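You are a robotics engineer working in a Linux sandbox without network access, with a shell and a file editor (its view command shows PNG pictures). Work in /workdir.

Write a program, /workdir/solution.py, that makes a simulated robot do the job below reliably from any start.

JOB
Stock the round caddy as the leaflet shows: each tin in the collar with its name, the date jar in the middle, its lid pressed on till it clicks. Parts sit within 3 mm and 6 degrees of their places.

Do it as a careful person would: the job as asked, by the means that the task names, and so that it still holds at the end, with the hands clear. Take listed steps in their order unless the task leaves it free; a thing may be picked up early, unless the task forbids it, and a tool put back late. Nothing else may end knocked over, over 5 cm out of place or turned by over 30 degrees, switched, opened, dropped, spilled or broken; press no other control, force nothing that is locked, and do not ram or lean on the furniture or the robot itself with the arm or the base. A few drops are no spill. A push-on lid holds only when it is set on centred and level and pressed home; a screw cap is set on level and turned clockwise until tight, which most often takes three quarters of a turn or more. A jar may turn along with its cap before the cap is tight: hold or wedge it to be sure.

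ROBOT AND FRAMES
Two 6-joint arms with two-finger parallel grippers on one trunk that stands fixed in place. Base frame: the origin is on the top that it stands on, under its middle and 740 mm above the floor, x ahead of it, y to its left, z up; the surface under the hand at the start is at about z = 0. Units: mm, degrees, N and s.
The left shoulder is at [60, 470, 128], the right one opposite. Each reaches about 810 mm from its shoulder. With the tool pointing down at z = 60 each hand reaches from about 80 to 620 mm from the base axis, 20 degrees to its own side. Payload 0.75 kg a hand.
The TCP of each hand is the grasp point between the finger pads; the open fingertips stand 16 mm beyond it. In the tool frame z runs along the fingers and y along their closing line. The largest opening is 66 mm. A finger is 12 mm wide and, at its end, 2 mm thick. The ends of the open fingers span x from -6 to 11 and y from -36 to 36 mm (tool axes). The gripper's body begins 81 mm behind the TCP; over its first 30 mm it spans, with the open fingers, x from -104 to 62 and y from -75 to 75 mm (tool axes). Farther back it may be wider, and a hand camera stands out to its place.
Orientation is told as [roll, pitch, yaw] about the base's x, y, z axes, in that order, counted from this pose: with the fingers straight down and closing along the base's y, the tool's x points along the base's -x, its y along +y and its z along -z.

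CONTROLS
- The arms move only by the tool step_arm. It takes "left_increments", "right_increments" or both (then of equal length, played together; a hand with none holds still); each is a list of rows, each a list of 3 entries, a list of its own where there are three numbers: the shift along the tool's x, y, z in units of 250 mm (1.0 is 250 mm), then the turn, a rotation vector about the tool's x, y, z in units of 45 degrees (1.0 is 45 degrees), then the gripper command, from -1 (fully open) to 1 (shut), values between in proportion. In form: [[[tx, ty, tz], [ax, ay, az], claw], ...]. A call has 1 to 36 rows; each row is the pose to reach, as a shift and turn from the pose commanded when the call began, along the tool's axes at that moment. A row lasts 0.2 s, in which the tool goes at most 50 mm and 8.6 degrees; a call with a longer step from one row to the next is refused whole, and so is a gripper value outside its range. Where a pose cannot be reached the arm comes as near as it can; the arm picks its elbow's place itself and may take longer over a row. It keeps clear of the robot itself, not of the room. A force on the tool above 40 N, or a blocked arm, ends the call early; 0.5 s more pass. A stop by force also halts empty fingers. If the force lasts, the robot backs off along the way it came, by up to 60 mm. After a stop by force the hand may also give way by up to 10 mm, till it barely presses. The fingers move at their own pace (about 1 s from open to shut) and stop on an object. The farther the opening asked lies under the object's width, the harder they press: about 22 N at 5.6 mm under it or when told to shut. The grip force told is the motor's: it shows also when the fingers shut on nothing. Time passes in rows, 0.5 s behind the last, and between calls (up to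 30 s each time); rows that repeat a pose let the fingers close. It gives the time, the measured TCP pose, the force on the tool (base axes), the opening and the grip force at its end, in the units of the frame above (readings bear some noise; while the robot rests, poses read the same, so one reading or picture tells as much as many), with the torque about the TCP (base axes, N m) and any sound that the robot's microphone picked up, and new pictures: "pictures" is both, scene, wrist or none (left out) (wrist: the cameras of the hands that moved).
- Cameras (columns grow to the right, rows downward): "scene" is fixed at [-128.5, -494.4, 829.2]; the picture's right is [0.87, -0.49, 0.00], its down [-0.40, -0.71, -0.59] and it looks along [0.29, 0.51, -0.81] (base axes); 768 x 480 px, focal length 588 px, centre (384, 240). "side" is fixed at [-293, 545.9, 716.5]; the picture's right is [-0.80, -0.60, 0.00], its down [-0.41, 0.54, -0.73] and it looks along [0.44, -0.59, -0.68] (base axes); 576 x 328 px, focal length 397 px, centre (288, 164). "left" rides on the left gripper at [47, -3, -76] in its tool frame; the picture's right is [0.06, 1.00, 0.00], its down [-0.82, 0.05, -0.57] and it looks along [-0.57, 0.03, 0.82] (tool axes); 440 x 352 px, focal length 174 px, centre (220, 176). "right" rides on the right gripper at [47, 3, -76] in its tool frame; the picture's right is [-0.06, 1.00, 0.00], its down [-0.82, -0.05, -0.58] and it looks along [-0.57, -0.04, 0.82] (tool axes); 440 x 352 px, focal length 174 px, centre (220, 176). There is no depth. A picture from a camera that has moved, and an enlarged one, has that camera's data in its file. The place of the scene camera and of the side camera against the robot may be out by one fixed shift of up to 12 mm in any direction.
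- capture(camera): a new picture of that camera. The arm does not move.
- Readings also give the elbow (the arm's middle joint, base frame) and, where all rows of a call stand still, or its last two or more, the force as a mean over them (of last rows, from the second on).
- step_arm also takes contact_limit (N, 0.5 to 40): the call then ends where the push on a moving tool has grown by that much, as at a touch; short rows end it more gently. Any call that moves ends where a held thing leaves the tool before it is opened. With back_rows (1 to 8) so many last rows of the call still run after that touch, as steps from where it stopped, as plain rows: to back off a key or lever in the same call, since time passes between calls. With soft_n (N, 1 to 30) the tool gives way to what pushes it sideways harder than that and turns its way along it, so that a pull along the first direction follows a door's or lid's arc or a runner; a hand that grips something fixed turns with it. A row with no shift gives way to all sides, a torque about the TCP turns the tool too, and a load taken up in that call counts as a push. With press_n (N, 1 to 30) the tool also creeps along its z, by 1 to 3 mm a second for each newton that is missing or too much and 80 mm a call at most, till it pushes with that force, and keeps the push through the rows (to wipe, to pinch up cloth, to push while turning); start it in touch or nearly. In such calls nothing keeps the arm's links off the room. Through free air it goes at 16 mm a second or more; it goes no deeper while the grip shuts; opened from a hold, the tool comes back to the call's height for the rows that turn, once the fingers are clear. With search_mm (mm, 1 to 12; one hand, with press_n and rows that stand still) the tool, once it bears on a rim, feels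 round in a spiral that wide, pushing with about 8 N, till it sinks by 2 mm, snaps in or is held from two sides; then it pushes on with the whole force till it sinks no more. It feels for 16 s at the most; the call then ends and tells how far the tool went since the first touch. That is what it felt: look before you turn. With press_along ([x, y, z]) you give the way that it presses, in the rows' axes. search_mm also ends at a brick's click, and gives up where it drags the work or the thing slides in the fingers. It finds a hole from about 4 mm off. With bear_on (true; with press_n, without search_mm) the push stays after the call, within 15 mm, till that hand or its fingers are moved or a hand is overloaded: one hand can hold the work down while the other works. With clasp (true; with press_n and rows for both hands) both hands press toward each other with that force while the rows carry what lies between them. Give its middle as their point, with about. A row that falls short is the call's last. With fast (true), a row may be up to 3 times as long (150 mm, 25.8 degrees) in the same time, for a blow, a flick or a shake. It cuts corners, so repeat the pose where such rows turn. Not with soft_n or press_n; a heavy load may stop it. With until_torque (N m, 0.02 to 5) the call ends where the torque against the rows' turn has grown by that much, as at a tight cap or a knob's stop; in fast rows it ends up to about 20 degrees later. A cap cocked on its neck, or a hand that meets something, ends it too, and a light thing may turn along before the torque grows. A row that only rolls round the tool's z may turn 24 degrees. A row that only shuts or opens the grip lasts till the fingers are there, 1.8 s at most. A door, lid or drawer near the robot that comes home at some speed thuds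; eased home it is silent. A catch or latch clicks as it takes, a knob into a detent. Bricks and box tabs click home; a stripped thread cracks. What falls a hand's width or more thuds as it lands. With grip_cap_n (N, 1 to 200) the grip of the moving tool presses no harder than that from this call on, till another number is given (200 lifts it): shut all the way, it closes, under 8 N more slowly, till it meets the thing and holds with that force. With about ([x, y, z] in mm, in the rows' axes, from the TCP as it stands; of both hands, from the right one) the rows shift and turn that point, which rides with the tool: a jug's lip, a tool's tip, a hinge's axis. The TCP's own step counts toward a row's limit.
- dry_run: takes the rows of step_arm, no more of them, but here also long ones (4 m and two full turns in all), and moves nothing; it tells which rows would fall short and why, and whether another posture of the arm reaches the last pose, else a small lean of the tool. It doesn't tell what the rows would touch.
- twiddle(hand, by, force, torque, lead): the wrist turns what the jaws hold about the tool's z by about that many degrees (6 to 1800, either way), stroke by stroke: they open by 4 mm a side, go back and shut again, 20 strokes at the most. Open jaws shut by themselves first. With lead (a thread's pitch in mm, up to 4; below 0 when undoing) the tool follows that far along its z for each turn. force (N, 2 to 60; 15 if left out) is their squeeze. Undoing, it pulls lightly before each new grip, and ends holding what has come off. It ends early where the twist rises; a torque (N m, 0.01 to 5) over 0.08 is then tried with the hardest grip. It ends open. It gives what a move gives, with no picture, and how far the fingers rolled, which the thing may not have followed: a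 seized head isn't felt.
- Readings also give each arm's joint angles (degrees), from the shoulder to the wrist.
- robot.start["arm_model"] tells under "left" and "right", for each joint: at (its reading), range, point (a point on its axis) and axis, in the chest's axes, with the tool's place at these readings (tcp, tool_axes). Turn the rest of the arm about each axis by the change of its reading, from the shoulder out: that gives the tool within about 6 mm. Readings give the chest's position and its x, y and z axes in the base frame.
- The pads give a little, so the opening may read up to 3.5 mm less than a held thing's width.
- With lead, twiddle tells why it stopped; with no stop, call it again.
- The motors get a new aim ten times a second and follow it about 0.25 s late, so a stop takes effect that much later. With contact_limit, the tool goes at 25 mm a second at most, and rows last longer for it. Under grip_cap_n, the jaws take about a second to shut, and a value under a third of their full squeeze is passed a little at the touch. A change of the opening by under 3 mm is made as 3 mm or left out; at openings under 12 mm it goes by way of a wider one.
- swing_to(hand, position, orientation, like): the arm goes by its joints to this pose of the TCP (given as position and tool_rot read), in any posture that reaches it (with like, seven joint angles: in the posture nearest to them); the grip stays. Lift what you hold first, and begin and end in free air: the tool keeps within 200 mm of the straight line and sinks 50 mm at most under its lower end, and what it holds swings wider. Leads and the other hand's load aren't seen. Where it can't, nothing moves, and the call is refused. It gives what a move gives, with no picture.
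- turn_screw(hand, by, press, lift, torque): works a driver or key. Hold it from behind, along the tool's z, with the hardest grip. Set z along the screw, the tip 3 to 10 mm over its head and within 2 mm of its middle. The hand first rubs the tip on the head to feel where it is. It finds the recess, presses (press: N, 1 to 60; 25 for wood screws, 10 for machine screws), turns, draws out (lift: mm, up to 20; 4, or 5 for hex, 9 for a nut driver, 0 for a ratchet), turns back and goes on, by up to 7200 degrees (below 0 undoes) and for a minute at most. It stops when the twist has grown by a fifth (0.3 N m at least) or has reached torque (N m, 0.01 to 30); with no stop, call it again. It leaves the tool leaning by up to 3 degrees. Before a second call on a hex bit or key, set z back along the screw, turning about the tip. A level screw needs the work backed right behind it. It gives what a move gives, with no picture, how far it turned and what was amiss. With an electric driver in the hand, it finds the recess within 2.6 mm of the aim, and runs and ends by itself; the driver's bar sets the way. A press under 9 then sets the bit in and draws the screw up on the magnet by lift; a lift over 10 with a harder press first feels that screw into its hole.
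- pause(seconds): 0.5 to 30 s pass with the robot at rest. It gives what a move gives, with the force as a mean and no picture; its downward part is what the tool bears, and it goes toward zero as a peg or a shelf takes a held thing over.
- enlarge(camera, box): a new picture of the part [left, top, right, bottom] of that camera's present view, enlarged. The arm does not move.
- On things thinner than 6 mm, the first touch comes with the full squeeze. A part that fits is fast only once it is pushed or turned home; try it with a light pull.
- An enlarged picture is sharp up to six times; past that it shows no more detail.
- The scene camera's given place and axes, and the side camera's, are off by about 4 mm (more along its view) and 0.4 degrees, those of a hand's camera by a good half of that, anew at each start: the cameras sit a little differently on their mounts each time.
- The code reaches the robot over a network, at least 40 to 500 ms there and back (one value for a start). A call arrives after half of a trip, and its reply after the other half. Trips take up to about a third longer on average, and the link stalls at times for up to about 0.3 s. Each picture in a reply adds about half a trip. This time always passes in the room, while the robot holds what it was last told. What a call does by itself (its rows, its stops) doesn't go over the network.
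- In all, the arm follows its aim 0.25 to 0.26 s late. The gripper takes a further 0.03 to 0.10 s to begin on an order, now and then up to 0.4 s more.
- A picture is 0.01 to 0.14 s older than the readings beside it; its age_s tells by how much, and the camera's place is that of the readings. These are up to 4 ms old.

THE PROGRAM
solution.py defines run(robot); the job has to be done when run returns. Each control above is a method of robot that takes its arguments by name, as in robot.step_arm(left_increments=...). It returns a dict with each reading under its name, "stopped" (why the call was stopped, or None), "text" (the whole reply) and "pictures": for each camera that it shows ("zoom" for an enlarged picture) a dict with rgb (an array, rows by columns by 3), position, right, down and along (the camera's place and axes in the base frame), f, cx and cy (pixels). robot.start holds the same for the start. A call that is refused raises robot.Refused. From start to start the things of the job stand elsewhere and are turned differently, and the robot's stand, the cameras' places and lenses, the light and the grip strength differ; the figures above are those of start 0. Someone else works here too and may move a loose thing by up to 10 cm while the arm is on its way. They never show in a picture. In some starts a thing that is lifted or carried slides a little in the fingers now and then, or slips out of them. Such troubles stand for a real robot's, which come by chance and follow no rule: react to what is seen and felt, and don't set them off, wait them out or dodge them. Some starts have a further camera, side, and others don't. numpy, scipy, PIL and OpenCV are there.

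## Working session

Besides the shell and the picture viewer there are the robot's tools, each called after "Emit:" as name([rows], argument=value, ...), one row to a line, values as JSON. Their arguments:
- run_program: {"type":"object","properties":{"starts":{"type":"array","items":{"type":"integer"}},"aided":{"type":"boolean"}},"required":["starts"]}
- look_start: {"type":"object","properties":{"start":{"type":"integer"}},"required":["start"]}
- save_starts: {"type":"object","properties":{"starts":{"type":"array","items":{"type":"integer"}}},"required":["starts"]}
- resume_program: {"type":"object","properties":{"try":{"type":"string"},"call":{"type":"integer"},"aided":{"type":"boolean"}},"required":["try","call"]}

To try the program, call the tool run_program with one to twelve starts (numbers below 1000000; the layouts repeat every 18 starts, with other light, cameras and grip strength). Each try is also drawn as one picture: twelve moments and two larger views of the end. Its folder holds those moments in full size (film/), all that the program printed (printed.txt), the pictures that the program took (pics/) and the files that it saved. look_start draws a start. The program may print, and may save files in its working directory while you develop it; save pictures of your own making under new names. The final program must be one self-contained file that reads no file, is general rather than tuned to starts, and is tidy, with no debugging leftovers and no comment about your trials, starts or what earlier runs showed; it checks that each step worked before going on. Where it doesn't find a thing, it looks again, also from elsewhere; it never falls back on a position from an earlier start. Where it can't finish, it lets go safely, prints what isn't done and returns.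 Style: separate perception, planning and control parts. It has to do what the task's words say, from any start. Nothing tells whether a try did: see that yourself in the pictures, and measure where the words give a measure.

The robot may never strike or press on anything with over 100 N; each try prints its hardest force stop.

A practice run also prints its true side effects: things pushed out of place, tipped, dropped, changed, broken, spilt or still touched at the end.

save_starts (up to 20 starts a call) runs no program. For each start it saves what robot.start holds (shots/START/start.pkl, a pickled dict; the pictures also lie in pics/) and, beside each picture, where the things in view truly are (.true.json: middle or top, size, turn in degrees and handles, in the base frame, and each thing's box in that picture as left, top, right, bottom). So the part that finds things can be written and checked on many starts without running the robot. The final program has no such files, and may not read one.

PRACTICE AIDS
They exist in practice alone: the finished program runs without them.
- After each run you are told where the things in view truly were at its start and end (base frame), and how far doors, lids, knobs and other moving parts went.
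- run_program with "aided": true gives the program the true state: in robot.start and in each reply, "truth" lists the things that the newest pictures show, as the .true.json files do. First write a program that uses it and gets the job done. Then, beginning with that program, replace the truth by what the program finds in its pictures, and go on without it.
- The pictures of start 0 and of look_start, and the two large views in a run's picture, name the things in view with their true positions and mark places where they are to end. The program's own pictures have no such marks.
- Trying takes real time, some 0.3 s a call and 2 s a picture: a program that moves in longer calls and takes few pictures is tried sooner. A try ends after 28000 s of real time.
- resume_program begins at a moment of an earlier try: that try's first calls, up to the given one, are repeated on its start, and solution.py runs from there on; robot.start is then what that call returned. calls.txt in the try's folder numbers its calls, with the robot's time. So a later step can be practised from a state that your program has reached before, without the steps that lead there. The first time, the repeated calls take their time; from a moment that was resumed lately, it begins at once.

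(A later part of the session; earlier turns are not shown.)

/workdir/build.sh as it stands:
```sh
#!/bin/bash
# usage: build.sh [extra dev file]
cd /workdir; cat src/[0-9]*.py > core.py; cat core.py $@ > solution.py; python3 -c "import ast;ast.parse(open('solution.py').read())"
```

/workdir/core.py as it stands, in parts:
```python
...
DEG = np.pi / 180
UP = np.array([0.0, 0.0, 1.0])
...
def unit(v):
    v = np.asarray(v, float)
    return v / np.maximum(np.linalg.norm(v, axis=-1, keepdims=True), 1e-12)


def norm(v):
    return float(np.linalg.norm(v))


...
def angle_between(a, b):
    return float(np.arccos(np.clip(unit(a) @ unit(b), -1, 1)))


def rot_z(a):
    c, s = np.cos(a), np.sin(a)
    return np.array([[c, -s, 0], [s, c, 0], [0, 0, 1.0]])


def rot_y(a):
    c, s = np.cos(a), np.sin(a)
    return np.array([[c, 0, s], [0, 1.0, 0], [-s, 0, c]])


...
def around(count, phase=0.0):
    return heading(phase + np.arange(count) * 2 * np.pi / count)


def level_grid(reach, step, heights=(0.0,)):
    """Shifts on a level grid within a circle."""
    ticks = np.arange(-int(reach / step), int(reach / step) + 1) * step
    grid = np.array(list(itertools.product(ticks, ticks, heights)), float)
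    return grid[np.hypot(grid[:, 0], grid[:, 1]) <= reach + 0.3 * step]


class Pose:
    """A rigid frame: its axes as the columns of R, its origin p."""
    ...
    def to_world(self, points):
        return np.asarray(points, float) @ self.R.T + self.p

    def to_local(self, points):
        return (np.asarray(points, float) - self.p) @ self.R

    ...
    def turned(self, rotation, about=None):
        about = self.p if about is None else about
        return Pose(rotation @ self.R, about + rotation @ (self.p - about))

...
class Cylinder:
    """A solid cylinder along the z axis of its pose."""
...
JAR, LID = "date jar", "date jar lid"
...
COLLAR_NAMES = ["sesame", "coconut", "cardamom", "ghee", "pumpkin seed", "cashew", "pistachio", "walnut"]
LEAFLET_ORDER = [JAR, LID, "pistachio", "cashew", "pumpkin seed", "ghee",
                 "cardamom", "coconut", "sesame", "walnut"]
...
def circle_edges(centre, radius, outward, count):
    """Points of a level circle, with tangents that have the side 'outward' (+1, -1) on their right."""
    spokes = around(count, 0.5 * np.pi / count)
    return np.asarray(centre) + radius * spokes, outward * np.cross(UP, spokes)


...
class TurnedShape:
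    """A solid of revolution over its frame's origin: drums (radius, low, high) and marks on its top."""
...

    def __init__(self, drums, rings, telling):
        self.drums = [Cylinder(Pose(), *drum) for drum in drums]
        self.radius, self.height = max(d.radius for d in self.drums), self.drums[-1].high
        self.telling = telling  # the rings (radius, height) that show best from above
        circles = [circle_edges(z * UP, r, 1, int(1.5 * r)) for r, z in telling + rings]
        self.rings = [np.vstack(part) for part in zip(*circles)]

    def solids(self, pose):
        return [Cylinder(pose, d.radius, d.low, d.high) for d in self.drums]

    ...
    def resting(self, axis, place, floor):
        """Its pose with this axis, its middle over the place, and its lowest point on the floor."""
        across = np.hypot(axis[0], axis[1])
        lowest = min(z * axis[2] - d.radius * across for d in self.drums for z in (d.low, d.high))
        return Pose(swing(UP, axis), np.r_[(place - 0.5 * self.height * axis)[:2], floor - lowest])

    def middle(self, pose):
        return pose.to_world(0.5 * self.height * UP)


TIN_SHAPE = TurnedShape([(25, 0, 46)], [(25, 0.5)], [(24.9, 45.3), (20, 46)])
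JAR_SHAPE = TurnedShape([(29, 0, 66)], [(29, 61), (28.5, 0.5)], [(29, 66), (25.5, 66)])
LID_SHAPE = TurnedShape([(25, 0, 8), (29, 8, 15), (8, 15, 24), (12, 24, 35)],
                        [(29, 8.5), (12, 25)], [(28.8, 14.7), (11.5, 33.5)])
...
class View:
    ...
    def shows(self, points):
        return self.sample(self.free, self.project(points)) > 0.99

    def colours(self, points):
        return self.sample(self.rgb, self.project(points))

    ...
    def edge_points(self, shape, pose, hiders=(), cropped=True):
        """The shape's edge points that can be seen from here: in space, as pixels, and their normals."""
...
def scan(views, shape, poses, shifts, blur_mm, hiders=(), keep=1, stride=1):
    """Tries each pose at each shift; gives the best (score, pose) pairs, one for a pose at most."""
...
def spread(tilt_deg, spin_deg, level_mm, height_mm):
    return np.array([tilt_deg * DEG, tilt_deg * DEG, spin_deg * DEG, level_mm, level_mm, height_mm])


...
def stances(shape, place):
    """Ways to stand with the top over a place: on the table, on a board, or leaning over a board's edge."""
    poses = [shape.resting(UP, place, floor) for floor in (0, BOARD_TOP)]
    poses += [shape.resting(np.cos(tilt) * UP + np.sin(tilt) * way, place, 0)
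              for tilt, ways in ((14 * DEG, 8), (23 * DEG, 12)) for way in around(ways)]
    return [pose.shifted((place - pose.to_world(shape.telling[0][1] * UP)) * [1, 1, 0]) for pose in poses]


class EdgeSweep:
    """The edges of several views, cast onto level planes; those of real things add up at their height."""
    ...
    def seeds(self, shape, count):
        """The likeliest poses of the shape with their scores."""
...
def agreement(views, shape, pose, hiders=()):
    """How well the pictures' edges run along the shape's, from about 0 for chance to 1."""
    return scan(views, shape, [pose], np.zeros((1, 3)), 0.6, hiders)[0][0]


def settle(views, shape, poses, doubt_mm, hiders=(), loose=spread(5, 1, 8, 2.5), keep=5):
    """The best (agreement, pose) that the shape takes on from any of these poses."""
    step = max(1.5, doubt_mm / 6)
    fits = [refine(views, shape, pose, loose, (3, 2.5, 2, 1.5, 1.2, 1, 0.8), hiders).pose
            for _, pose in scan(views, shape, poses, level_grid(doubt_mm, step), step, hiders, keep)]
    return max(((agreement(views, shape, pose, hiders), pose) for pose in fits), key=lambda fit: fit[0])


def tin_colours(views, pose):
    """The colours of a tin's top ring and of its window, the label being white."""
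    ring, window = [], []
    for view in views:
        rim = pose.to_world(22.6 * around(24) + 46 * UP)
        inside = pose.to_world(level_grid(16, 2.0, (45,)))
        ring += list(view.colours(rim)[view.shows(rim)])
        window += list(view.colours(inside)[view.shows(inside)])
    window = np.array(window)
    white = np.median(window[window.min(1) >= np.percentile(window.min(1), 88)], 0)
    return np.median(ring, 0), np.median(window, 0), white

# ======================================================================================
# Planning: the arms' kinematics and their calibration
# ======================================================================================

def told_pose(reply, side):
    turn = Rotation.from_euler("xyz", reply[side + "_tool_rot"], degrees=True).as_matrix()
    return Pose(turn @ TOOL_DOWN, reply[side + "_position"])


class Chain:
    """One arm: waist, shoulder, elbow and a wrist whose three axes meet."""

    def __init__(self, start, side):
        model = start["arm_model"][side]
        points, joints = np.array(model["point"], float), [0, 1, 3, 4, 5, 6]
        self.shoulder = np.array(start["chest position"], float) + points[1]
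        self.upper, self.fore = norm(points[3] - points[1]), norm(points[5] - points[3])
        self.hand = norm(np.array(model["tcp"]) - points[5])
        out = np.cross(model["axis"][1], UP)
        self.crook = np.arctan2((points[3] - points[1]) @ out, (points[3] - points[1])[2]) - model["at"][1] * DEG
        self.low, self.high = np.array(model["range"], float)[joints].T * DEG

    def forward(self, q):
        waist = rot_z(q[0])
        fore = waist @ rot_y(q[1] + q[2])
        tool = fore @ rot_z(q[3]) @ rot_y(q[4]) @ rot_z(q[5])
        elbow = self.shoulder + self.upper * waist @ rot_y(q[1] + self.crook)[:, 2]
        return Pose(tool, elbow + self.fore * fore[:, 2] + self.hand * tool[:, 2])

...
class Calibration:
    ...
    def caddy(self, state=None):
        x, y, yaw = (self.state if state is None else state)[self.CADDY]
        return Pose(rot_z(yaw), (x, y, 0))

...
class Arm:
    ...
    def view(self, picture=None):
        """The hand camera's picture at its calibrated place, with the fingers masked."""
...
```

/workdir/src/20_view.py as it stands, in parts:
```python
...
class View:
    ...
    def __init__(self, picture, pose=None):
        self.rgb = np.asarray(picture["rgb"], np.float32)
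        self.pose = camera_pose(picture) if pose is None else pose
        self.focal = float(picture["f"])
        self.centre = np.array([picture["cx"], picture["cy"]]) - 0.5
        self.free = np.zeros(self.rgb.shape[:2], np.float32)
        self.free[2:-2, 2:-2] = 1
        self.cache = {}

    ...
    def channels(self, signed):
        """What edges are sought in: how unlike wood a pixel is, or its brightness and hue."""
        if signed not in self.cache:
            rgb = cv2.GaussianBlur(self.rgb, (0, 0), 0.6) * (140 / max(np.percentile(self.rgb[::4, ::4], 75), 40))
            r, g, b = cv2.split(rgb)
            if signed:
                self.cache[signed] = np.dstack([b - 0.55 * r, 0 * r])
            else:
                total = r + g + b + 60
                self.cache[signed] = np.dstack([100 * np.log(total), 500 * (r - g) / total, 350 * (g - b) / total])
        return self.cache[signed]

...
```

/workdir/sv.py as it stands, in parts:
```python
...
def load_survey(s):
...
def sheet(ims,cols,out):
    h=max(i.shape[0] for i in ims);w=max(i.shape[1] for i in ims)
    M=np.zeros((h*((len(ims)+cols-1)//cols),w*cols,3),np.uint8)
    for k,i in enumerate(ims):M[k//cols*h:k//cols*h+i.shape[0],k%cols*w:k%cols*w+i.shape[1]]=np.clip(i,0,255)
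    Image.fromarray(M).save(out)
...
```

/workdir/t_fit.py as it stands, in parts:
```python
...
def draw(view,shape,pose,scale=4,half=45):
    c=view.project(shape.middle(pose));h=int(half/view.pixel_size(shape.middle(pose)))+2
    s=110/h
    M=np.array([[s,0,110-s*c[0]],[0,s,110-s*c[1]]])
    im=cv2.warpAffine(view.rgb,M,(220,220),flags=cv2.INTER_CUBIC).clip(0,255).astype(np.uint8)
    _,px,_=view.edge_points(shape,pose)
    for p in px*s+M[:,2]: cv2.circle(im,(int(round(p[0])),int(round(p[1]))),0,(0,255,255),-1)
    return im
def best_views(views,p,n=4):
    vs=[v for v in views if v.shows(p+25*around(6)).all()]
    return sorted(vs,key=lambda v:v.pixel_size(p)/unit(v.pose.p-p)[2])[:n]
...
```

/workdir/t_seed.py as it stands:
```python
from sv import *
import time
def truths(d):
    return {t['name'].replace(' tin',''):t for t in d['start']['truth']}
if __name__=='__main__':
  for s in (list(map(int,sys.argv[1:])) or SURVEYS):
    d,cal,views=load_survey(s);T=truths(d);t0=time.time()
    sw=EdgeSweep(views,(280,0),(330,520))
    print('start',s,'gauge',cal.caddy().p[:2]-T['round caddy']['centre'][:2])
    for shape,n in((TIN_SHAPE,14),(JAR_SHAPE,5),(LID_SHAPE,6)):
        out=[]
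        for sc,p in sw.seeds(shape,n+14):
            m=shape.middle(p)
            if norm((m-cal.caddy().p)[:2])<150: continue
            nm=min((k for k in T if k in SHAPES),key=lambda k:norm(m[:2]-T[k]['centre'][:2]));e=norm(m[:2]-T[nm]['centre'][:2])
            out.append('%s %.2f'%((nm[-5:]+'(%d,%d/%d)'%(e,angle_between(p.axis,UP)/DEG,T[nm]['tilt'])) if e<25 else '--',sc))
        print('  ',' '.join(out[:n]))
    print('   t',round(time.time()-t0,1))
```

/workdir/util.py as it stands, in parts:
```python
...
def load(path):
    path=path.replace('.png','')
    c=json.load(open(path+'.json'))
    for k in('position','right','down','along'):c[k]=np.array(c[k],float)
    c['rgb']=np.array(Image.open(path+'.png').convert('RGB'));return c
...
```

```bash
cd /workdir && python3 - <<'EOF'
import json,glob,numpy as np
np.set_printoptions(precision=0,suppress=True,linewidth=200)
for s in range(18):
    T={}
    for f in glob.glob(f'shots/{s}/**/*.true.json',recursive=True):
        j=json.load(open(f)); j=j if isinstance(j,list) else j.get('things',j)
        for t in j:T[t['name']]=t
    c=np.array(T['round caddy']['centre'] if 'centre' in T['round caddy'] else T['round caddy']['middle'])
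    L=T['leaflet'];o=[]
    for n in ['pistachio tin','cashew tin','ghee tin','coconut tin','sesame tin','pumpkin seed tin','cardamom tin','walnut tin','date jar','date jar lid']:
        if n not in T:o.append('   ?   ');continue
        sg=1 if len(o)<5 else -1
        p=np.array(T[n]['centre'])[:2]-[60,470*sg]
        o.append('%3d,%3d'%(np.degrees(np.arctan2(-sg*p[1],p[0])),np.hypot(*p)))
    print(s,c[:2],'leaf',(np.array(L['centre'])-c)[:2],L['yaw'],'|',' '.join(o),'| %d %d'%(np.hypot(*(c[:2]-[60,470])),np.hypot(*(c[:2]-[60,-470]))))
EOF
```

```text
0 [209.  -1.] leaf [271. -74.] -92.0 |  41,163  41,267  87,253  75,138  47,377  70,277  90,182  90,261  45,344  41,221 | 494 492
1 [352.  48.] leaf [290. -11.] -91.0 |  15,399  18,312  43,311   9,164  37,393  45,463  38,251  62,330  30,482  35,375 | 513 594
2 [305. 100.] leaf [281. -48.] -90.0 |  14,267   6,352  36,235  13,155  26,334  62,434  39,257  71,422  45,522  40,413 | 443 620
3 [319.  11.] leaf [270.  72.] -90.0 |  45,335  32,263  52,276  58,162  25,423  52,328  25,225  71,290  37,402  28,340 | 527 546
4 [355.  50.] leaf [263.  25.] -90.0 |  19,260  18,345  35,358  39,194  16,455  49,364  37,214  66,369  42,464  29,375 | 513 597
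5 [344.  50.] leaf [279.  31.] -90.0 |  33,354  20,342  42,289  34,171  25,459  48,432  40,241  59,352  36,506  26,446 | 507 592
6 [305.   0.] leaf [281. -29.] -88.0 |  45,347  20,381  56,295  63,150  34,462  48,382  40,229  69,279  26,429  29,307 | 530 530
7 [255.   0.] leaf [268. -30.] -91.0 |  28,328  35,259  65,285  82,196  51,341  34,253  47,177  78,229  54,319  23,334 | 508 508
8 [314.  12.] leaf [279.  28.] -90.0 |  45,338  19,322  55,285  41,198  30,390  50,368  66,181  71,302  36,409  28,314 | 523 544
9 [305.   0.] leaf [256.   2.] -90.0 |  48,347  21,335  64,317  47,189  33,360  43,325  30,215  61,285  36,433  25,326 | 530 530
10 [364.  33.] leaf [269.  12.] -90.0 |  18,377  34,350  54,259  13,212  17,455  43,404  49,220  55,320  35,492  26,446 | 532 587
11 [305.   0.] leaf [278. -21.] -88.0 |  44,330  26,309  57,295  30,177  37,405  45,347  60,164  62,325  37,459  27,387 | 530 530
12 [352. 160.] leaf [288.   7.] -91.0 |  14,327  -1,309  23,209 -21,183  11,443  54,512  47,302  62,460  40,547  44,422 | 425 694
13 [300. 115.] leaf [283. -54.] -90.0 |  47,202  11,374  10,258  26,144  24,359  56,458  59,219  49,508  38,476  40,360 | 428 632
14 [343. 160.] leaf [290.   5.] -91.0 |  15,345  -1,283   1,402  22,161  13,417  35,514  46,299  61,467  46,562  44,431 | 419 690
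15 [309. -69.] leaf [271.  25.] -88.0 |  52,271  37,421  24,365  45,175  69,357  32,305  56,166  47,244  25,386  20,250 | 593 472
16 [255.  50.] leaf [278.  30.] -89.0 |   9,301  34,209  55,276  81,170  40,329  57,355  65,207  74,288  50,411  41,310 | 463 555
17 [316.  -3.] leaf [277.  40.] -91.0 |  26,372  33,294  45,330  37,202  61,269  51,358  54,182  67,262  37,406  29,330 | 537 532
```

```bash
cd /workdir && python3 -c "
from sv import *
ims=[]
for s in (18,24,30,32):
    d,cal,views=load_survey(s);ims.append(d['scene']['rgb'])
sheet(ims,2,'v/a.png')"
```

```text
(no output)
```

View /workdir/v/a.png

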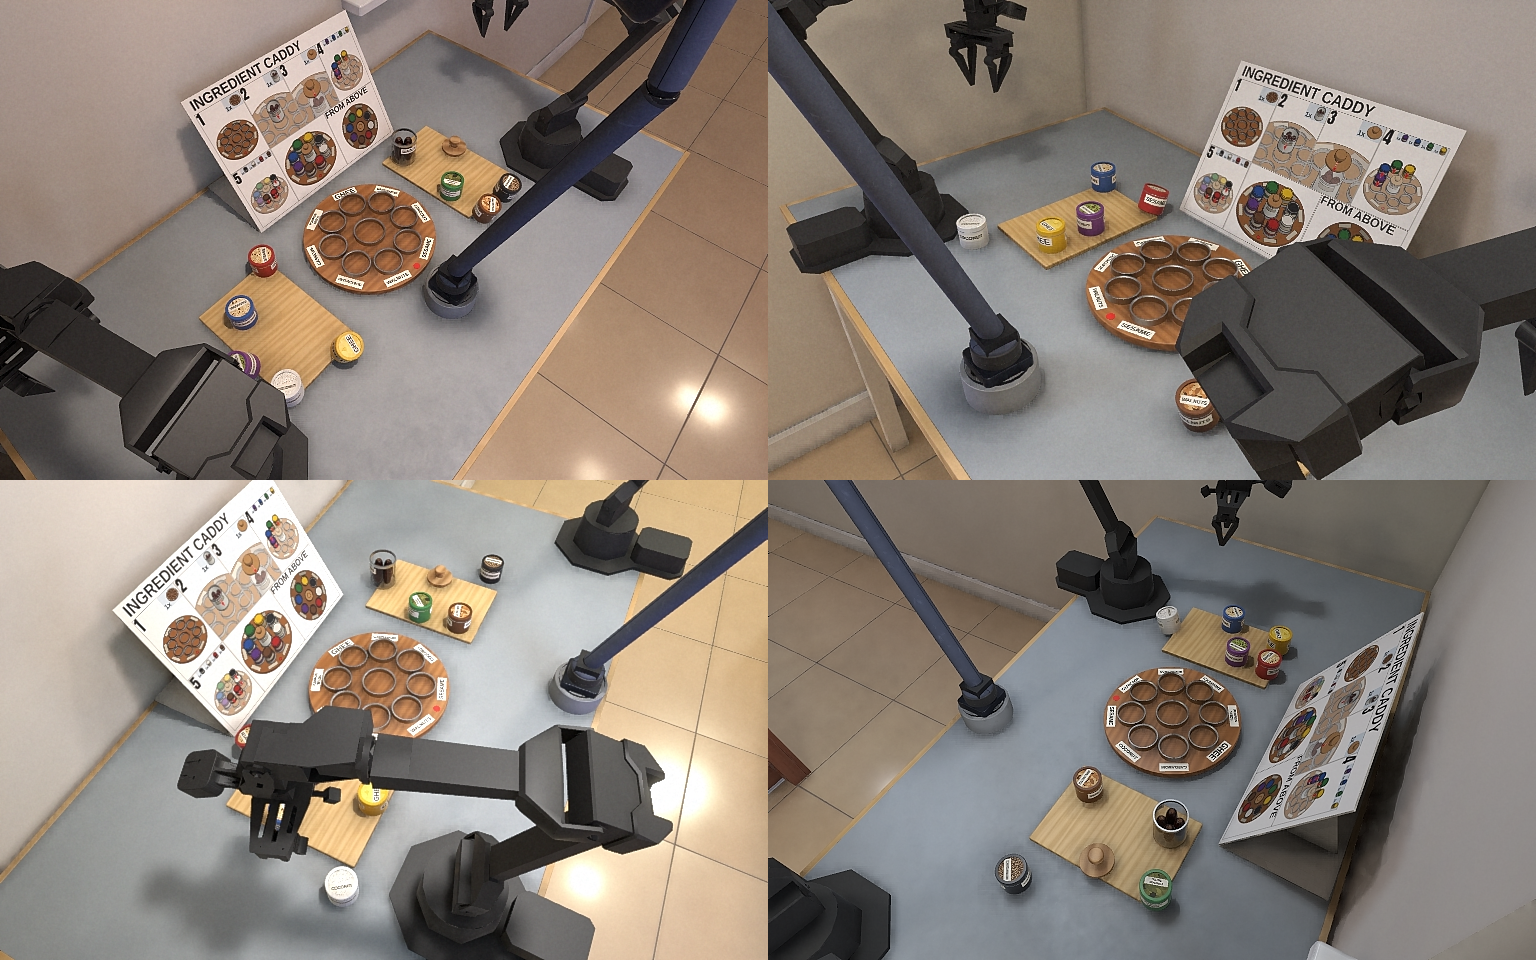

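```bash
cd /workdir && cat > t_leaf.py <<'EOF'
from t_fit import *
class Sheet:
    signed=False
    def __init__(s,w,l,lean):
        up=np.array([np.sin(lean),0,np.cos(lean)]);side=np.array([0,1.,0])
        a=np.linspace(-.5,.5,40)[:,None]*w*side;b=np.linspace(0,1,30)[:,None]*l*up
        s.p=np.vstack([a,a+l*up,b+w/2*side,b-w/2*side])+[0,0,2];s.t=np.vstack([np.tile(side,(80,1)),np.tile(up,(60,1))])
    def edges(s,eye):return s.p,s.t
ims=[]
for s in (18,24,30,32,19,23):
    d,cal,views=load_survey(s);T=truths(d);L=T['leaflet'];t0=time.time()
    best=[]
    for lean in (24,26,28,30,32):
      for l in (290,297,304):
        sh=Sheet(420,l,lean*DEG)
        g=Pose(rot_z((L['yaw']+90)*DEG),[L['centre'][0]-96,L['centre'][1],0])
        sc,p=scan(views,sh,[g.turned(rot_z(a*DEG)) for a in(-1,0,1)],level_grid(20,3),2)[0]
        best.append((sc,lean,l,p,sh))
    sc,lean,l,p,sh=max(best,key=lambda b:b[0]);print(s,sc,lean,l,p.p-g.p,p.yaw/DEG,L['yaw'])
    for v in (views[5],views[17]):
        im=v.rgb.astype(np.uint8).copy()
        for q in v.edge_points(sh,p)[1]:cv2.circle(im,tuple(int(x) for x in q.round()),1,(255,0,0),-1)
        ims.append(im)
sheet(ims,4,'v/a.png')
EOF
python3 t_leaf.py
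cat > t_lid.py <<'EOF'
from t_fit import *
data=[]
for s in SURVEYS:
    d,cal,views=load_survey(s);T=truths(d);c=np.array(T[LID]['centre']);vs=best_views(views,c,5)
    a,p=settle(vs,LID_SHAPE,[LID_SHAPE.resting(UP,c,10)],12,loose=spread(.1,1,8,.1));data.append((vs,p))
class Ring:
    signed=False
    def __init__(s,r,z,near): s.e=circle_edges(z*UP,r,1,40);s.near=near
    def edges(s,eye):
        k=s.near*(s.e[0][:,:2]@unit(eye[:2]))>0.3*norm(s.e[0][0,:2]);return s.e[0][k],s.e[1][k]
for near in(1,-1):
  print('near',near)
  for rs,zs in((np.arange(26,31.5,1),np.arange(0,20,2)),(np.arange(7,15,1),np.arange(14,38,2))):
    print('   ',zs)
    for r in rs: print(r,np.array([np.mean([agreement(vs,Ring(r,z,near),p) for vs,p in data]) for z in zs]))
EOF
python3 t_lid.py
```

```text
18 0.6738788485527039 30 304 [0. 6. 0.] -2.0 -92.0
24 0.755739152431488 28 297 [3. 0. 0.] 2.9999999999999996 -88.0
30 0.7399088144302368 28 297 [0. 0. 0.] -1.0 -91.0
32 0.7473656535148621 28 297 [0. 0. 0.] -1.0 -91.0
19 0.7822593450546265 28 297 [-3.  0.  0.] -1.0 -91.0
23 0.7362654805183411 28 297 [ 9. -9.  0.] 0.0 -90.0
near 1
    [ 0  2  4  6  8 10 12 14 16 18]
26.0 [0.58 0.6  0.56 0.48 0.46 0.47 0.4  0.25 0.16 0.14]
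27.0 [0.58 0.63 0.62 0.56 0.52 0.54 0.52 0.4  0.27 0.21]
28.0 [0.55 0.62 0.64 0.6  0.55 0.56 0.59 0.52 0.39 0.31]
29.0 [0.52 0.59 0.63 0.62 0.57 0.55 0.58 0.57 0.47 0.39]
30.0 [0.48 0.54 0.58 0.6  0.56 0.54 0.55 0.56 0.5  0.42]
31.0 [0.45 0.49 0.53 0.55 0.54 0.51 0.52 0.53 0.49 0.42]
    [14 16 18 20 22 24 26 28 30 32 34 36]
7 [0.45 0.4  0.25 0.2  0.2  0.21 0.23 0.29 0.34 0.33 0.26 0.17]
8 [0.45 0.46 0.33 0.24 0.24 0.25 0.28 0.32 0.38 0.37 0.3  0.19]
9 [0.4  0.46 0.38 0.28 0.27 0.28 0.3  0.35 0.43 0.45 0.37 0.23]
10 [0.34 0.41 0.39 0.32 0.29 0.29 0.3  0.33 0.43 0.5  0.47 0.32]
11 [0.28 0.35 0.35 0.31 0.3  0.29 0.28 0.29 0.37 0.49 0.52 0.42]
12 [0.23 0.28 0.29 0.26 0.27 0.29 0.26 0.24 0.28 0.4  0.5  0.46]
13 [0.2  0.22 0.23 0.2  0.19 0.24 0.24 0.21 0.22 0.3  0.41 0.43]
14 [0.19 0.19 0.2  0.16 0.1  0.13 0.16 0.16 0.16 0.22 0.32 0.37]
near -1
    [ 0  2  4  6  8 10 12 14 16 18]
26.0 [0.06 0.08 0.08 0.09 0.13 0.21 0.31 0.41 0.46 0.46]
27.0 [0.07 0.09 0.1  0.13 0.19 0.28 0.4  0.49 0.51 0.46]
28.0 [0.09 0.12 0.14 0.19 0.27 0.38 0.49 0.54 0.51 0.42]
29.0 [0.13 0.17 0.2  0.26 0.36 0.47 0.54 0.53 0.45 0.34]
30.0 [0.19 0.23 0.27 0.34 0.43 0.52 0.53 0.47 0.36 0.24]
31.0 [0.25 0.28 0.33 0.4  0.47 0.5  0.47 0.38 0.27 0.17]
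    [14 16 18 20 22 24 26 28 30 32 34 36]
7 [ 0.    0.01 -0.01  0.01  0.07  0.11  0.13  0.14  0.16  0.24  0.36  0.43]
8 [ 0.01  0.   -0.02  0.01  0.08  0.14  0.16  0.16  0.19  0.29  0.41  0.47]
9 [ 0.   -0.01 -0.02  0.03  0.11  0.18  0.19  0.19  0.23  0.35  0.46  0.51]
10 [-0.   -0.02 -0.01  0.05  0.15  0.22  0.23  0.23  0.29  0.41  0.51  0.55]
11 [-0.01 -0.02  0.01  0.1   0.2   0.26  0.27  0.28  0.34  0.47  0.55  0.61]
12 [-0.01 -0.    0.05  0.15  0.25  0.31  0.31  0.32  0.4   0.51  0.59  0.62]
13 [0.01 0.03 0.1  0.21 0.3  0.33 0.33 0.35 0.43 0.53 0.59 0.58]
14 [0.03 0.07 0.15 0.26 0.33 0.34 0.33 0.35 0.44 0.53 0.56 0.51]
```

View /workdir/v/a.png

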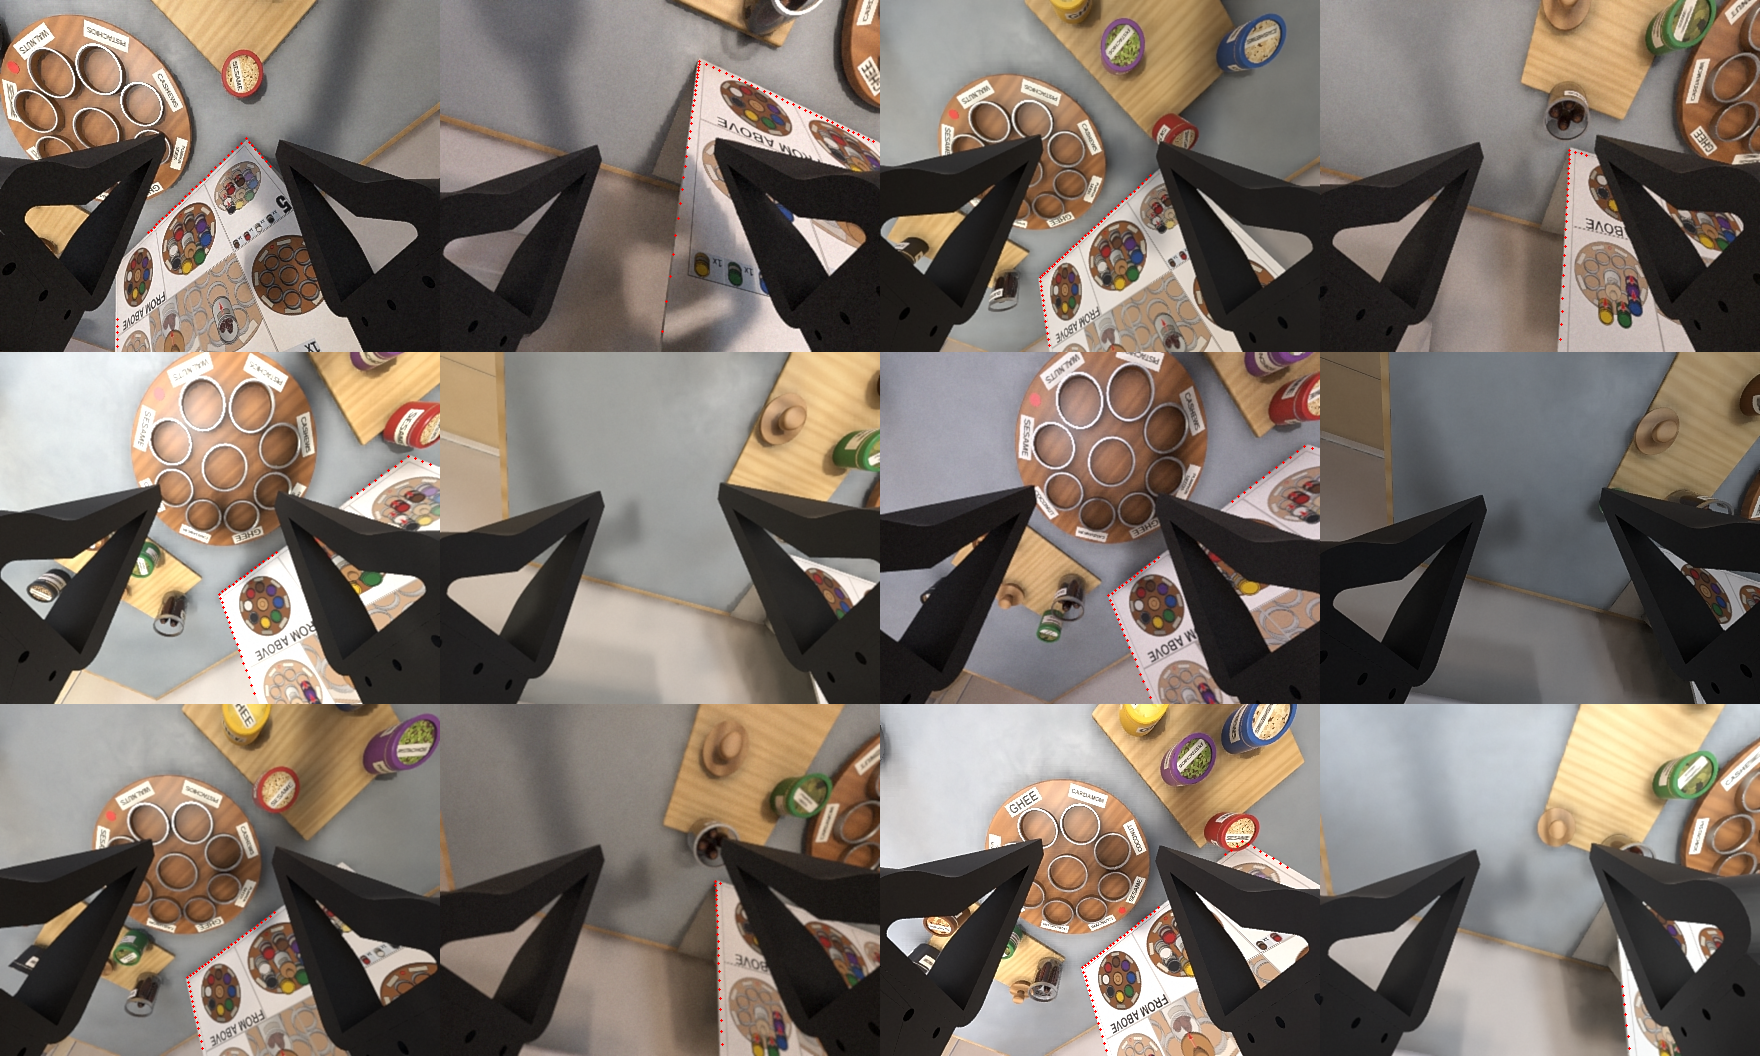

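```bash
cd /workdir && python3 - <<'EOF'
s=open('src/12_shapes.py').read()
s=s.replace('''    def __init__(self, drums, rings, telling):
        self.drums = [Cylinder(Pose(), *drum) for drum in drums]
''','''    def __init__(self, drums, rings, telling, grip_height):
        self.drums = [Cylinder(Pose(), *drum) for drum in drums]
        self.grip_height, self.grip_width = grip_height, 2 * self.drums[-1].radius
        self.skin = np.vstack([d.radius * around(16) + z * UP for d in self.drums for z in (d.low, d.high)])
''')
s=s[:s.index('TIN_SHAPE = ')]+'''TIN_SHAPE = TurnedShape([(25, 0, 46)], [(25, 0.5)], [(24.9, 45.3), (20, 46)], 36.0)
JAR_SHAPE = TurnedShape([(29, 0, 66)], [(29, 61), (28.5, 0.5)], [(29, 66), (25.5, 66)], 56.0)
LID_SHAPE = TurnedShape([(25, 0, 5), (29, 5, 13), (8, 13, 24), (12, 24, 35)],
                        [(29, 5.3), (12, 25)], [(28.9, 12.7), (11.7, 34.3)], 32.0)
SHAPES = {name: {JAR: JAR_SHAPE, LID: LID_SHAPE}.get(name, TIN_SHAPE) for name in LEAFLET_ORDER}
# The colours of each tin's top ring and of what its window shows, as shares of its label's white.
TIN_COLOURS = {
    "pistachio": [(0.54, 0.35, 0.59), (0.66, 0.66, 0.48)], "cashew": [(0.35, 0.42, 0.64), (0.87, 0.81, 0.73)],
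    "pumpkin seed": [(0.40, 0.58, 0.39), (0.62, 0.60, 0.44)], "ghee": [(0.95, 0.81, 0.41), (0.95, 0.87, 0.64)],
    "cardamom": [(0.34, 0.32, 0.32), (0.68, 0.60, 0.53)], "coconut": [(0.85, 0.85, 0.86), (0.84, 0.82, 0.80)],
    "sesame": [(0.68, 0.31, 0.31), (0.87, 0.80, 0.70)], "walnut": [(0.54, 0.38, 0.29), (0.86, 0.74, 0.60)]}


class Leaflet:
    """The leaning sheet on its stand; the origin is the middle of its lower edge."""
    signed = False
    WIDTH, LENGTH, SLOPE = 420.0, 297.0, rot_y(28 * DEG)[:, 2]

    def __init__(self, pose=None):
        self.pose = pose

    def edges(self, eye):
        side = np.array([0.0, 1.0, 0.0])
        across, up = np.outer(np.linspace(-0.5, 0.5, 40), self.WIDTH * side), np.outer(np.linspace(0, 1, 30), self.LENGTH * self.SLOPE)
        points = np.vstack([across, across + up[-1], up + across[0], up + across[-1]]) + 2 * UP
        return points, np.vstack([np.tile(side, (80, 1)), np.tile(self.SLOPE, (60, 1))])

    def distance(self, points):
        x, y, z = np.moveaxis(self.pose.to_local(points), -1, 0)
        face = np.maximum(z * self.SLOPE[0] - x * self.SLOPE[2], z - self.LENGTH * self.SLOPE[2])
        return np.maximum(face, np.abs(y) - self.WIDTH / 2)
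'''
open('src/12_shapes.py','w').write(s)
s=open('src/24_parts.py').read()
s=s[:s.index('def tin_colours')]+'''def tin_colours(views, pose):
    """The colours of a tin's top ring and of its window, as shares of its label's white."""
    patches = [pose.to_world(22.6 * around(24) + 46 * UP), pose.to_world(level_grid(16, 2.0, (45,)))]
    ring, window = (np.vstack([view.colours(p)[view.shows(p)] for view in views]) + 3 for p in patches)
    white = np.median(window[window.min(1) >= np.percentile(window.min(1), 88)], 0)
    return np.array([np.median(ring, 0), np.median(window, 0)]) / white


def colour_gap(colours, name):
    """How unlike the named tin these colours are; about 1 for the right one."""
    r, g, b = np.log(colours / TIN_COLOURS[name]).T
    return float(np.sqrt(np.mean((np.array([r - g, g - b, (r + g + b) / 3])
                                  / [[0.11, 0.07], [0.11, 0.09], [0.2, 0.2]]) ** 2)))


@dataclass
class Sighting:
    shape: TurnedShape
    pose: Pose
    agreement: float
    colours: np.ndarray = None

    def mismatch(self, name):
        if SHAPES[name] is not self.shape:
            return 99.0
        return 4 * (0.8 - self.agreement) + (1.0 if self.colours is None else colour_gap(self.colours, name))


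LEAST_AGREEMENT = {TIN_SHAPE: 0.48, JAR_SHAPE: 0.42, LID_SHAPE: 0.38}


def sight(views, shape, poses, doubt_mm, hiders=()):
    """The shape near one of these poses, if the views show it there."""
    views = best_views(views, poses[0].to_world(shape.height * UP))
    if not views:
        return None
    agreed, pose = settle(views, shape, poses, doubt_mm, hiders)
    views = best_views(views, pose.to_world(shape.height * UP))
    if agreed < LEAST_AGREEMENT[shape] or not views:
        return None
    return Sighting(shape, pose, agreed, tin_colours(views, pose) if shape is TIN_SHAPE else None)


def find_parts(views, centre, half, names, taken):
    """Seeks the named parts in a region, apart from the solids that are known to stand there."""
    sweep, sightings, taken = EdgeSweep(views, centre, half), [], list(taken)
    for shape in (TIN_SHAPE, JAR_SHAPE, LID_SHAPE):
        tries = 0
        for score, pose in sweep.seeds(shape, 90) if any(SHAPES[name] is shape for name in names) else []:
            if score < 0.3 or tries >= (12 if shape is TIN_SHAPE else 4):
                break
            if all(solid.distance(shape.middle(pose)) > 14 for solid in taken):
                tries += 1
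                found = sight(views, shape, stances(shape, pose.to_world(shape.telling[0][1] * UP)), 8)
                if found and min(found.mismatch(name) for name in SHAPES) < WORST_MISMATCH:
                    sightings.append(found)
                    taken += shape.solids(found.pose)
    costs = np.array([[min(found.mismatch(name), WORST_MISMATCH) for name in names] for found in sightings])
    pairs = zip(*linear_sum_assignment(costs.reshape(-1, len(names))))
    return {names[col]: sightings[row].pose for row, col in pairs if costs[row, col] < WORST_MISMATCH}


def find_leaflet(views, caddy):
    """The leaflet stands behind the caddy, facing the robot."""
    poses = [Pose(rot_z(yaw * DEG), caddy.p + [190, 0, 0]) for yaw in range(-8, 9, 2)]
    shifts = level_grid(130, 5.0)
    score, pose = scan(views, Leaflet(), poses, shifts[np.abs(shifts[:, 0]) < 60], 3.0, stride=2)[0]
    return Leaflet(pose) if score > 0.3 else None
'''
s=s.replace('LEAST_AGREEMENT = {','WORST_MISMATCH = 3.6\nLEAST_AGREEMENT = {')
open('src/24_parts.py','w').write(s)
EOF
./build.sh; cat > t_find.py <<'EOF'
from t_fit import *
import core
for s in (list(map(int,sys.argv[1:])) or SURVEYS):
    d,cal,views=load_survey(s);T=truths(d);t0=time.time()
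    plate=[Cylinder(cal.caddy(),138,0,100)]
    P=find_parts(views,(280,0),(330,560),LEAFLET_ORDER,plate);t1=time.time()
    L=find_leaflet(views,cal.caddy())
    o=[]
    for n in LEAFLET_ORDER:
        if n not in P:o.append(n+':MISSING');continue
        f=sight(views,SHAPES[n],[P[n]],3);mm=sorted((f.mismatch(k),k) for k in SHAPES)
        e=SHAPES[n].middle(P[n])-T[n]['centre']
        o.append('%s:%d,%d,%d %.1f/%.1f'%(n[-4:],norm(e[:2]),e[2],angle_between(P[n].axis,UP)/DEG-T[n]['tilt'],f.mismatch(n),min(m for m,k in mm if k!=n)))
    print(s,' '.join(o),'leaf',L.pose.p[:2]-T['leaflet']['centre'][:2],round(t1-t0,1),round(time.time()-t1,1))
EOF
python3 t_find.py
```

```text
3  jar:7,0,0 1.4/99.0  lid:8,0,0 2.0/99.0 chio:8,0,0 0.2/2.7 shew:8,-1,0 1.2/2.3 seed:8,-1,1 0.1/2.3 ghee:8,0,0 0.4/2.4 amom:8,0,-1 0.6/1.9 onut:8,0,0 0.9/2.9 same:8,0,0 0.2/2.0 lnut:8,-1,0 0.4/2.0 leaf [-87.73  -1.84] 3.9 1.2
18  jar:0,0,0 1.7/99.0  lid:2,-1,1 2.3/99.0 chio:1,0,0 3.5/3.6 shew:2,0,1 0.4/2.3 seed:0,0,1 2.1/1.9 ghee:2,-1,0 3.3/2.1 amom:1,0,1 0.9/2.2 onut:3,0,3 0.8/2.8 same:1,1,1 0.1/1.9 lnut:0,0,0 0.9/2.0 leaf [-95.41   6.35] 3.7 1.2
19  jar:6,0,0 1.9/99.0  lid:5,0,1 2.1/99.0 chio:5,0,1 0.3/2.7 shew:5,0,1 0.1/2.1 seed:5,0,0 0.5/2.6 ghee:6,1,1 0.7/2.3 amom:6,0,-2 2.0/3.0 onut:6,1,1 1.3/2.3 same:6,0,1 0.6/2.3 lnut:6,0,1 0.8/1.4 leaf [-100.17   -1.76] 3.6 1.1
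20  jar:1,-2,1 1.8/99.0  lid:3,-1,1 2.3/99.0 chio:1,0,0 0.1/2.4 shew:1,0,1 0.4/2.2 seed:0,0,0 0.4/2.6 ghee:2,1,1 1.0/3.0 amom:2,-2,1 1.0/2.0 onut:2,1,1 0.8/2.8 same:2,1,1 0.3/1.9 lnut:0,0,0 0.5/2.0 leaf [-94.86  -2.82] 4.1 1.2
22  jar:0,0,1 1.6/99.0  lid:1,-1,0 1.8/99.0 chio:3,0,1 0.4/2.3 shew:2,0,1 0.1/2.1 seed:1,-1,1 0.0/2.3 ghee:3,0,0 1.3/3.0 amom:1,0,0 0.8/1.9 onut:3,0,-1 1.0/2.6 same:2,0,-1 0.1/1.9 lnut:2,0,0 0.4/1.7 leaf [-95.25  -0.29] 4.4 1.1
23  jar:6,0,0 1.6/99.0  lid:5,0,0 1.7/99.0 chio:10,1,1 0.6/2.5 shew:12,0,0 0.1/2.0 seed:5,0,1 0.4/2.6 ghee:9,0,1 0.9/2.2 amom:2,0,0 1.0/2.1 onut:11,3,1 1.3/3.4 same:11,1,1 0.4/2.1 lnut:3,0,0 0.8/2.0 leaf [-86.87 -10.21] 4.7 1.1
24  jar:1,0,0 1.9/99.0  lid:3,-1,1 2.1/99.0 chio:1,0,0 0.2/2.5 shew:3,0,0 0.5/2.4 seed:2,0,0 0.5/2.9 ghee:1,0,1 0.7/2.6 amom:2,-1,0 0.6/1.9 onut:3,1,3 1.0/2.9 same:4,-1,0 2.4/1.5 lnut:0,0,0 0.8/1.7 leaf [-95.38   0.84] 4.7 1.2
28  jar:4,0,0 1.8/99.0  lid:3,1,0 1.9/99.0 chio:3,0,1 0.2/2.6 shew:2,0,0 1.2/1.1 seed:2,0,1 0.3/2.5 ghee:1,0,-1 1.1/2.5 amom:2,0,2 0.7/1.9 onut:3,1,-1 0.7/2.6 same:4,0,-1 1.0/2.0 lnut:3,0,4 0.6/2.0 leaf [-94.16  -3.06] 4.5 1.2
30  jar:2,0,0 2.0/99.0  lid:3,-1,2 2.3/99.0 chio:2,-1,1 0.4/2.4 shew:1,0,1 0.6/2.4 seed:2,-1,1 0.4/2.5 ghee:2,0,0 1.1/2.2 amom:4,0,2 1.0/2.2 onut:2,0,0 1.5/3.3 same:1,0,0 0.6/1.8 lnut:2,0,0 0.9/1.9 leaf [-94.24  -3.75] 4.3 1.1
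32  jar:2,0,0 1.6/99.0  lid:2,-1,0 1.7/99.0 chio:2,0,1 0.6/3.0 shew:2,0,0 1.4/2.6 seed:2,0,0 1.4/2.2 ghee:3,0,0 1.7/2.8 amom:2,0,1 0.6/1.9 onut:2,-1,-1 1.6/2.7 same:2,0,3 0.6/2.4 lnut:1,-1,2 0.9/2.0 leaf [-98.05  -0.68] 4.0 1.1
33  jar:5,0,2 1.6/99.0  lid:3,-1,1 2.2/99.0 chio:2,-1,1 0.5/2.5 shew:2,0,0 0.3/2.2 seed:4,0,0 0.6/2.1 ghee:2,0,1 1.5/3.2 amom:5,0,1 1.1/2.3 onut:3,-1,1 0.8/2.7 same:3,-1,0 0.2/1.8 lnut:3,-1,0 0.7/1.9 leaf [-97.57  -8.57] 4.1 1.2
```

```bash
cd /workdir && cat > t_col.py <<'EOF'
from t_fit import *
ims=[];data=[]
for s in SURVEYS:
    d,cal,views=load_survey(s);T=truths(d)
    P=find_parts(views,(280,0),(330,560),LEAFLET_ORDER,[Cylinder(cal.caddy(),138,0,100)])
    data.append((s,P))
    for n in {18:['pistachio','ghee','pumpkin seed'],24:['sesame'],28:['cashew'],19:['cardamom','walnut'],32:['ghee']}.get(s,[]):
        vs=best_views(views,P[n].to_world(46*UP))
        ims+=[draw(v,TIN_SHAPE,P[n]) for v in vs]+[np.zeros((220,220,3))]*(4-len(vs))
pickle.dump([(s,{n:(p.R,p.p) for n,p in P.items()}) for s,P in data],open('parts.pkl','wb'))
sheet(ims,8,'v/a.png')
EOF
python3 t_col.py
```

```text
(no output)
```

View /workdir/v/a.png

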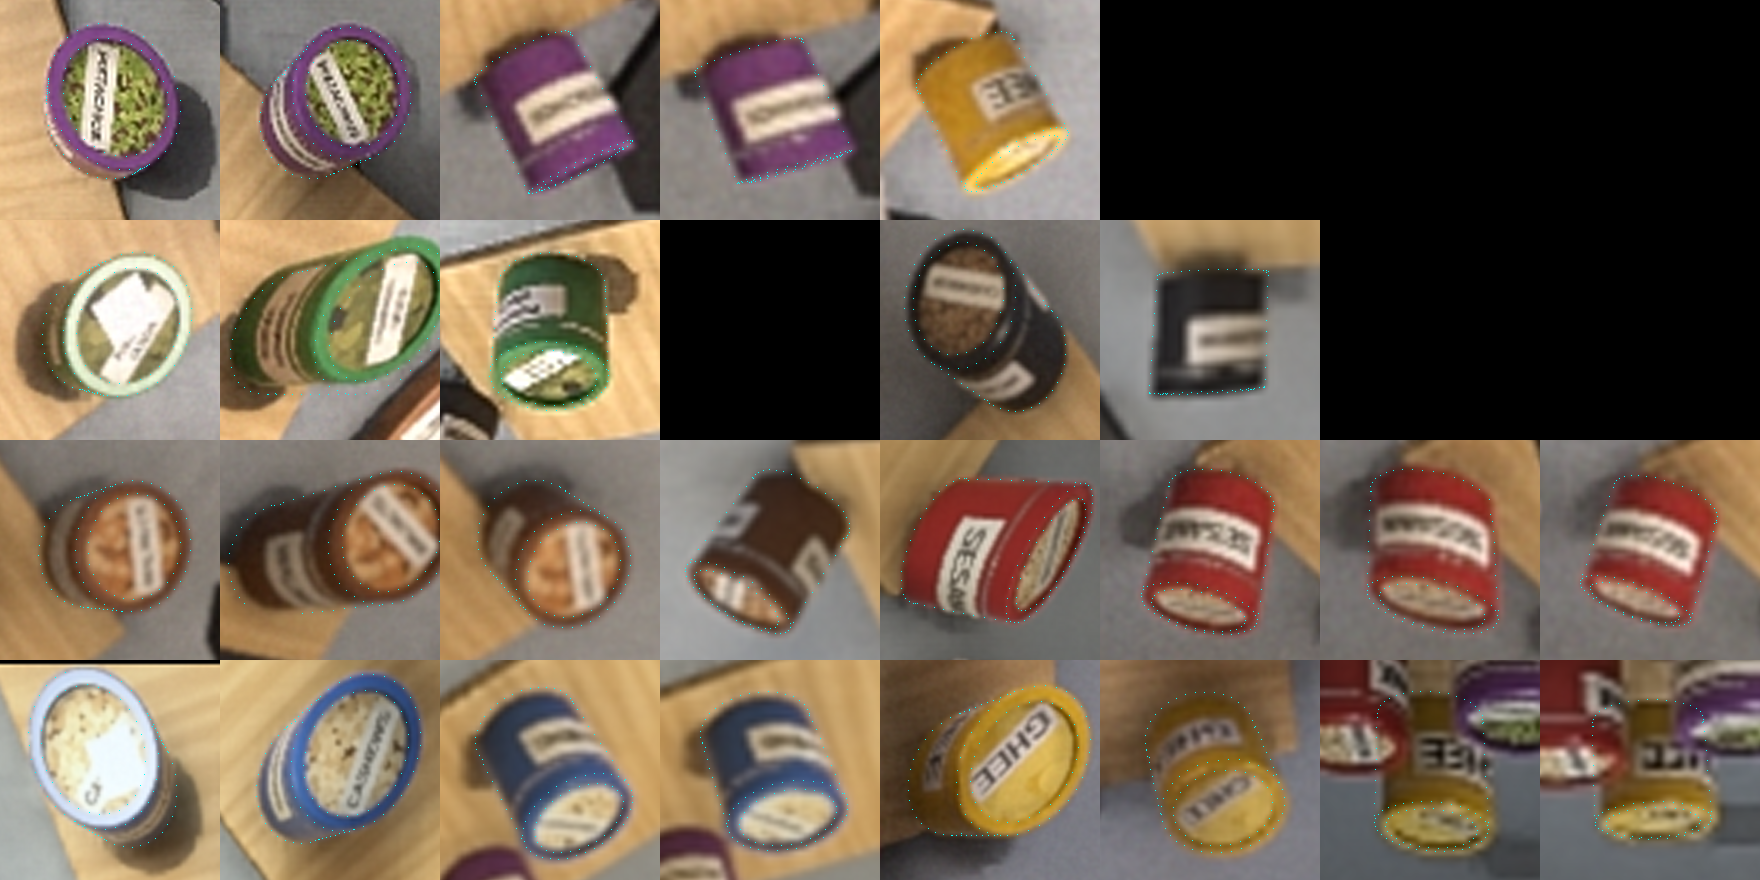

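```bash
cd /workdir && python3 - <<'EOF'
s=open('src/24_parts.py').read()
a=s.index('def tin_colours');b=s.index('@dataclass\nclass Sighting')
s=s[:a]+'''def tin_paint(views, pose):
    """A tin's paint as logarithms of red to green, green to blue and brightness; glare is passed over."""
    spokes, samples = around(24), []
    points = pose.to_world(np.vstack([22.6 * spokes + 46 * UP] + [25 * spokes + z * UP for z in (6, 11, 42)]))
    normals = np.vstack([np.tile(UP, (24, 1)), np.tile(spokes, (3, 1))]) @ pose.R.T
    for view in views:
        facing = (unit(view.pose.p - points) * normals).sum(1) > 0.4
        r, g, b = np.log(view.colours(points[facing & view.shows(points)]) * view.gain + 10).T
        samples.append(np.stack([r - g, g - b, (r + g + b) / 3], 1))
    samples = np.vstack(samples)
    samples = samples[np.argsort(np.hypot(samples[:, 0], samples[:, 1]))]
    return np.median(samples[len(samples) // 3:], 0) if len(samples) else np.zeros(3)


'''+s[b:]
s=s.replace("    colours: np.ndarray = None","    paint: np.ndarray = None").replace("tin_colours(views","tin_paint(views")
s=s.replace('''        return 4 * (0.8 - self.agreement) + (1.0 if self.colours is None else colour_gap(self.colours, name))''',
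'''        colour = 1.0 if self.paint is None else norm((self.paint - TIN_PAINTS[name]) / PAINT_SCATTER)
        return 4 * (0.8 - self.agreement) + colour''')
open('src/24_parts.py','w').write(s)
s=open('src/20_view.py').read()
s=s.replace('''        self.focal = float''','''        self.gain = 140 / max(np.percentile(self.rgb[::4, ::4], 75), 40)
        self.focal = float''').replace("* (140 / max(np.percentile(self.rgb[::4, ::4], 75), 40))","* self.gain")
open('src/20_view.py','w').write(s)
EOF
./build.sh; cat > t_col2.py <<'EOF'
from t_fit import *
R={};R1={}
for s,P in pickle.load(open('parts.pkl','rb')):
    d,cal,views=load_survey(s)
    for n in COLLAR_NAMES:
        p=Pose(*P[n]);vs=best_views(views,p.to_world(46*UP))
        R.setdefault(n,[]).append(tin_paint(vs,p));R1.setdefault(n,[]).extend(tin_paint([v],p) for v in vs[:2])
for n in R:
    a=np.array(R[n]);b=np.array(R1[n]);print('%-13s'%n,a.mean(0),a.std(0),'single',b.mean(0),b.min(0),b.max(0))
EOF
python3 t_col2.py
```

```text
sesame        [0.89 0.14 4.21] [0.07 0.04 0.06] single [0.89 0.13 4.26] [0.75 0.07 4.06] [1.03 0.24 4.6 ]
coconut       [0.07 0.08 4.97] [0.02 0.03 0.1 ] single [0.05 0.07 5.16] [-0.03 -0.01  4.76] [0.16 0.43 5.61]
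cardamom      [0.08 0.08 4.  ] [0.04 0.06 0.21] single [0.07 0.08 4.11] [-0.03 -0.07  3.59] [0.19 0.31 4.82]
ghee          [0.25 0.99 4.59] [0.04 0.14 0.14] single [0.22 0.96 4.71] [0.08 0.57 4.35] [0.31 1.33 5.13]
pumpkin seed  [-0.33  0.47  4.38] [0.06 0.07 0.14] single [-0.34  0.44  4.47] [-0.49  0.13  4.16] [-0.04  0.58  5.33]
cashew        [-0.17 -0.33  4.45] [0.05 0.06 0.08] single [-0.22 -0.34  4.62] [-0.37 -0.47  4.33] [-0.03 -0.09  5.26]
pistachio     [ 0.45 -0.39  4.52] [0.03 0.05 0.11] single [ 0.42 -0.41  4.67] [ 0.14 -0.59  4.26] [ 0.52 -0.13  5.29]
walnut        [0.38 0.36 4.25] [0.02 0.06 0.14] single [0.36 0.33 4.39] [0.16 0.07 3.89] [0.45 0.53 4.98]
```

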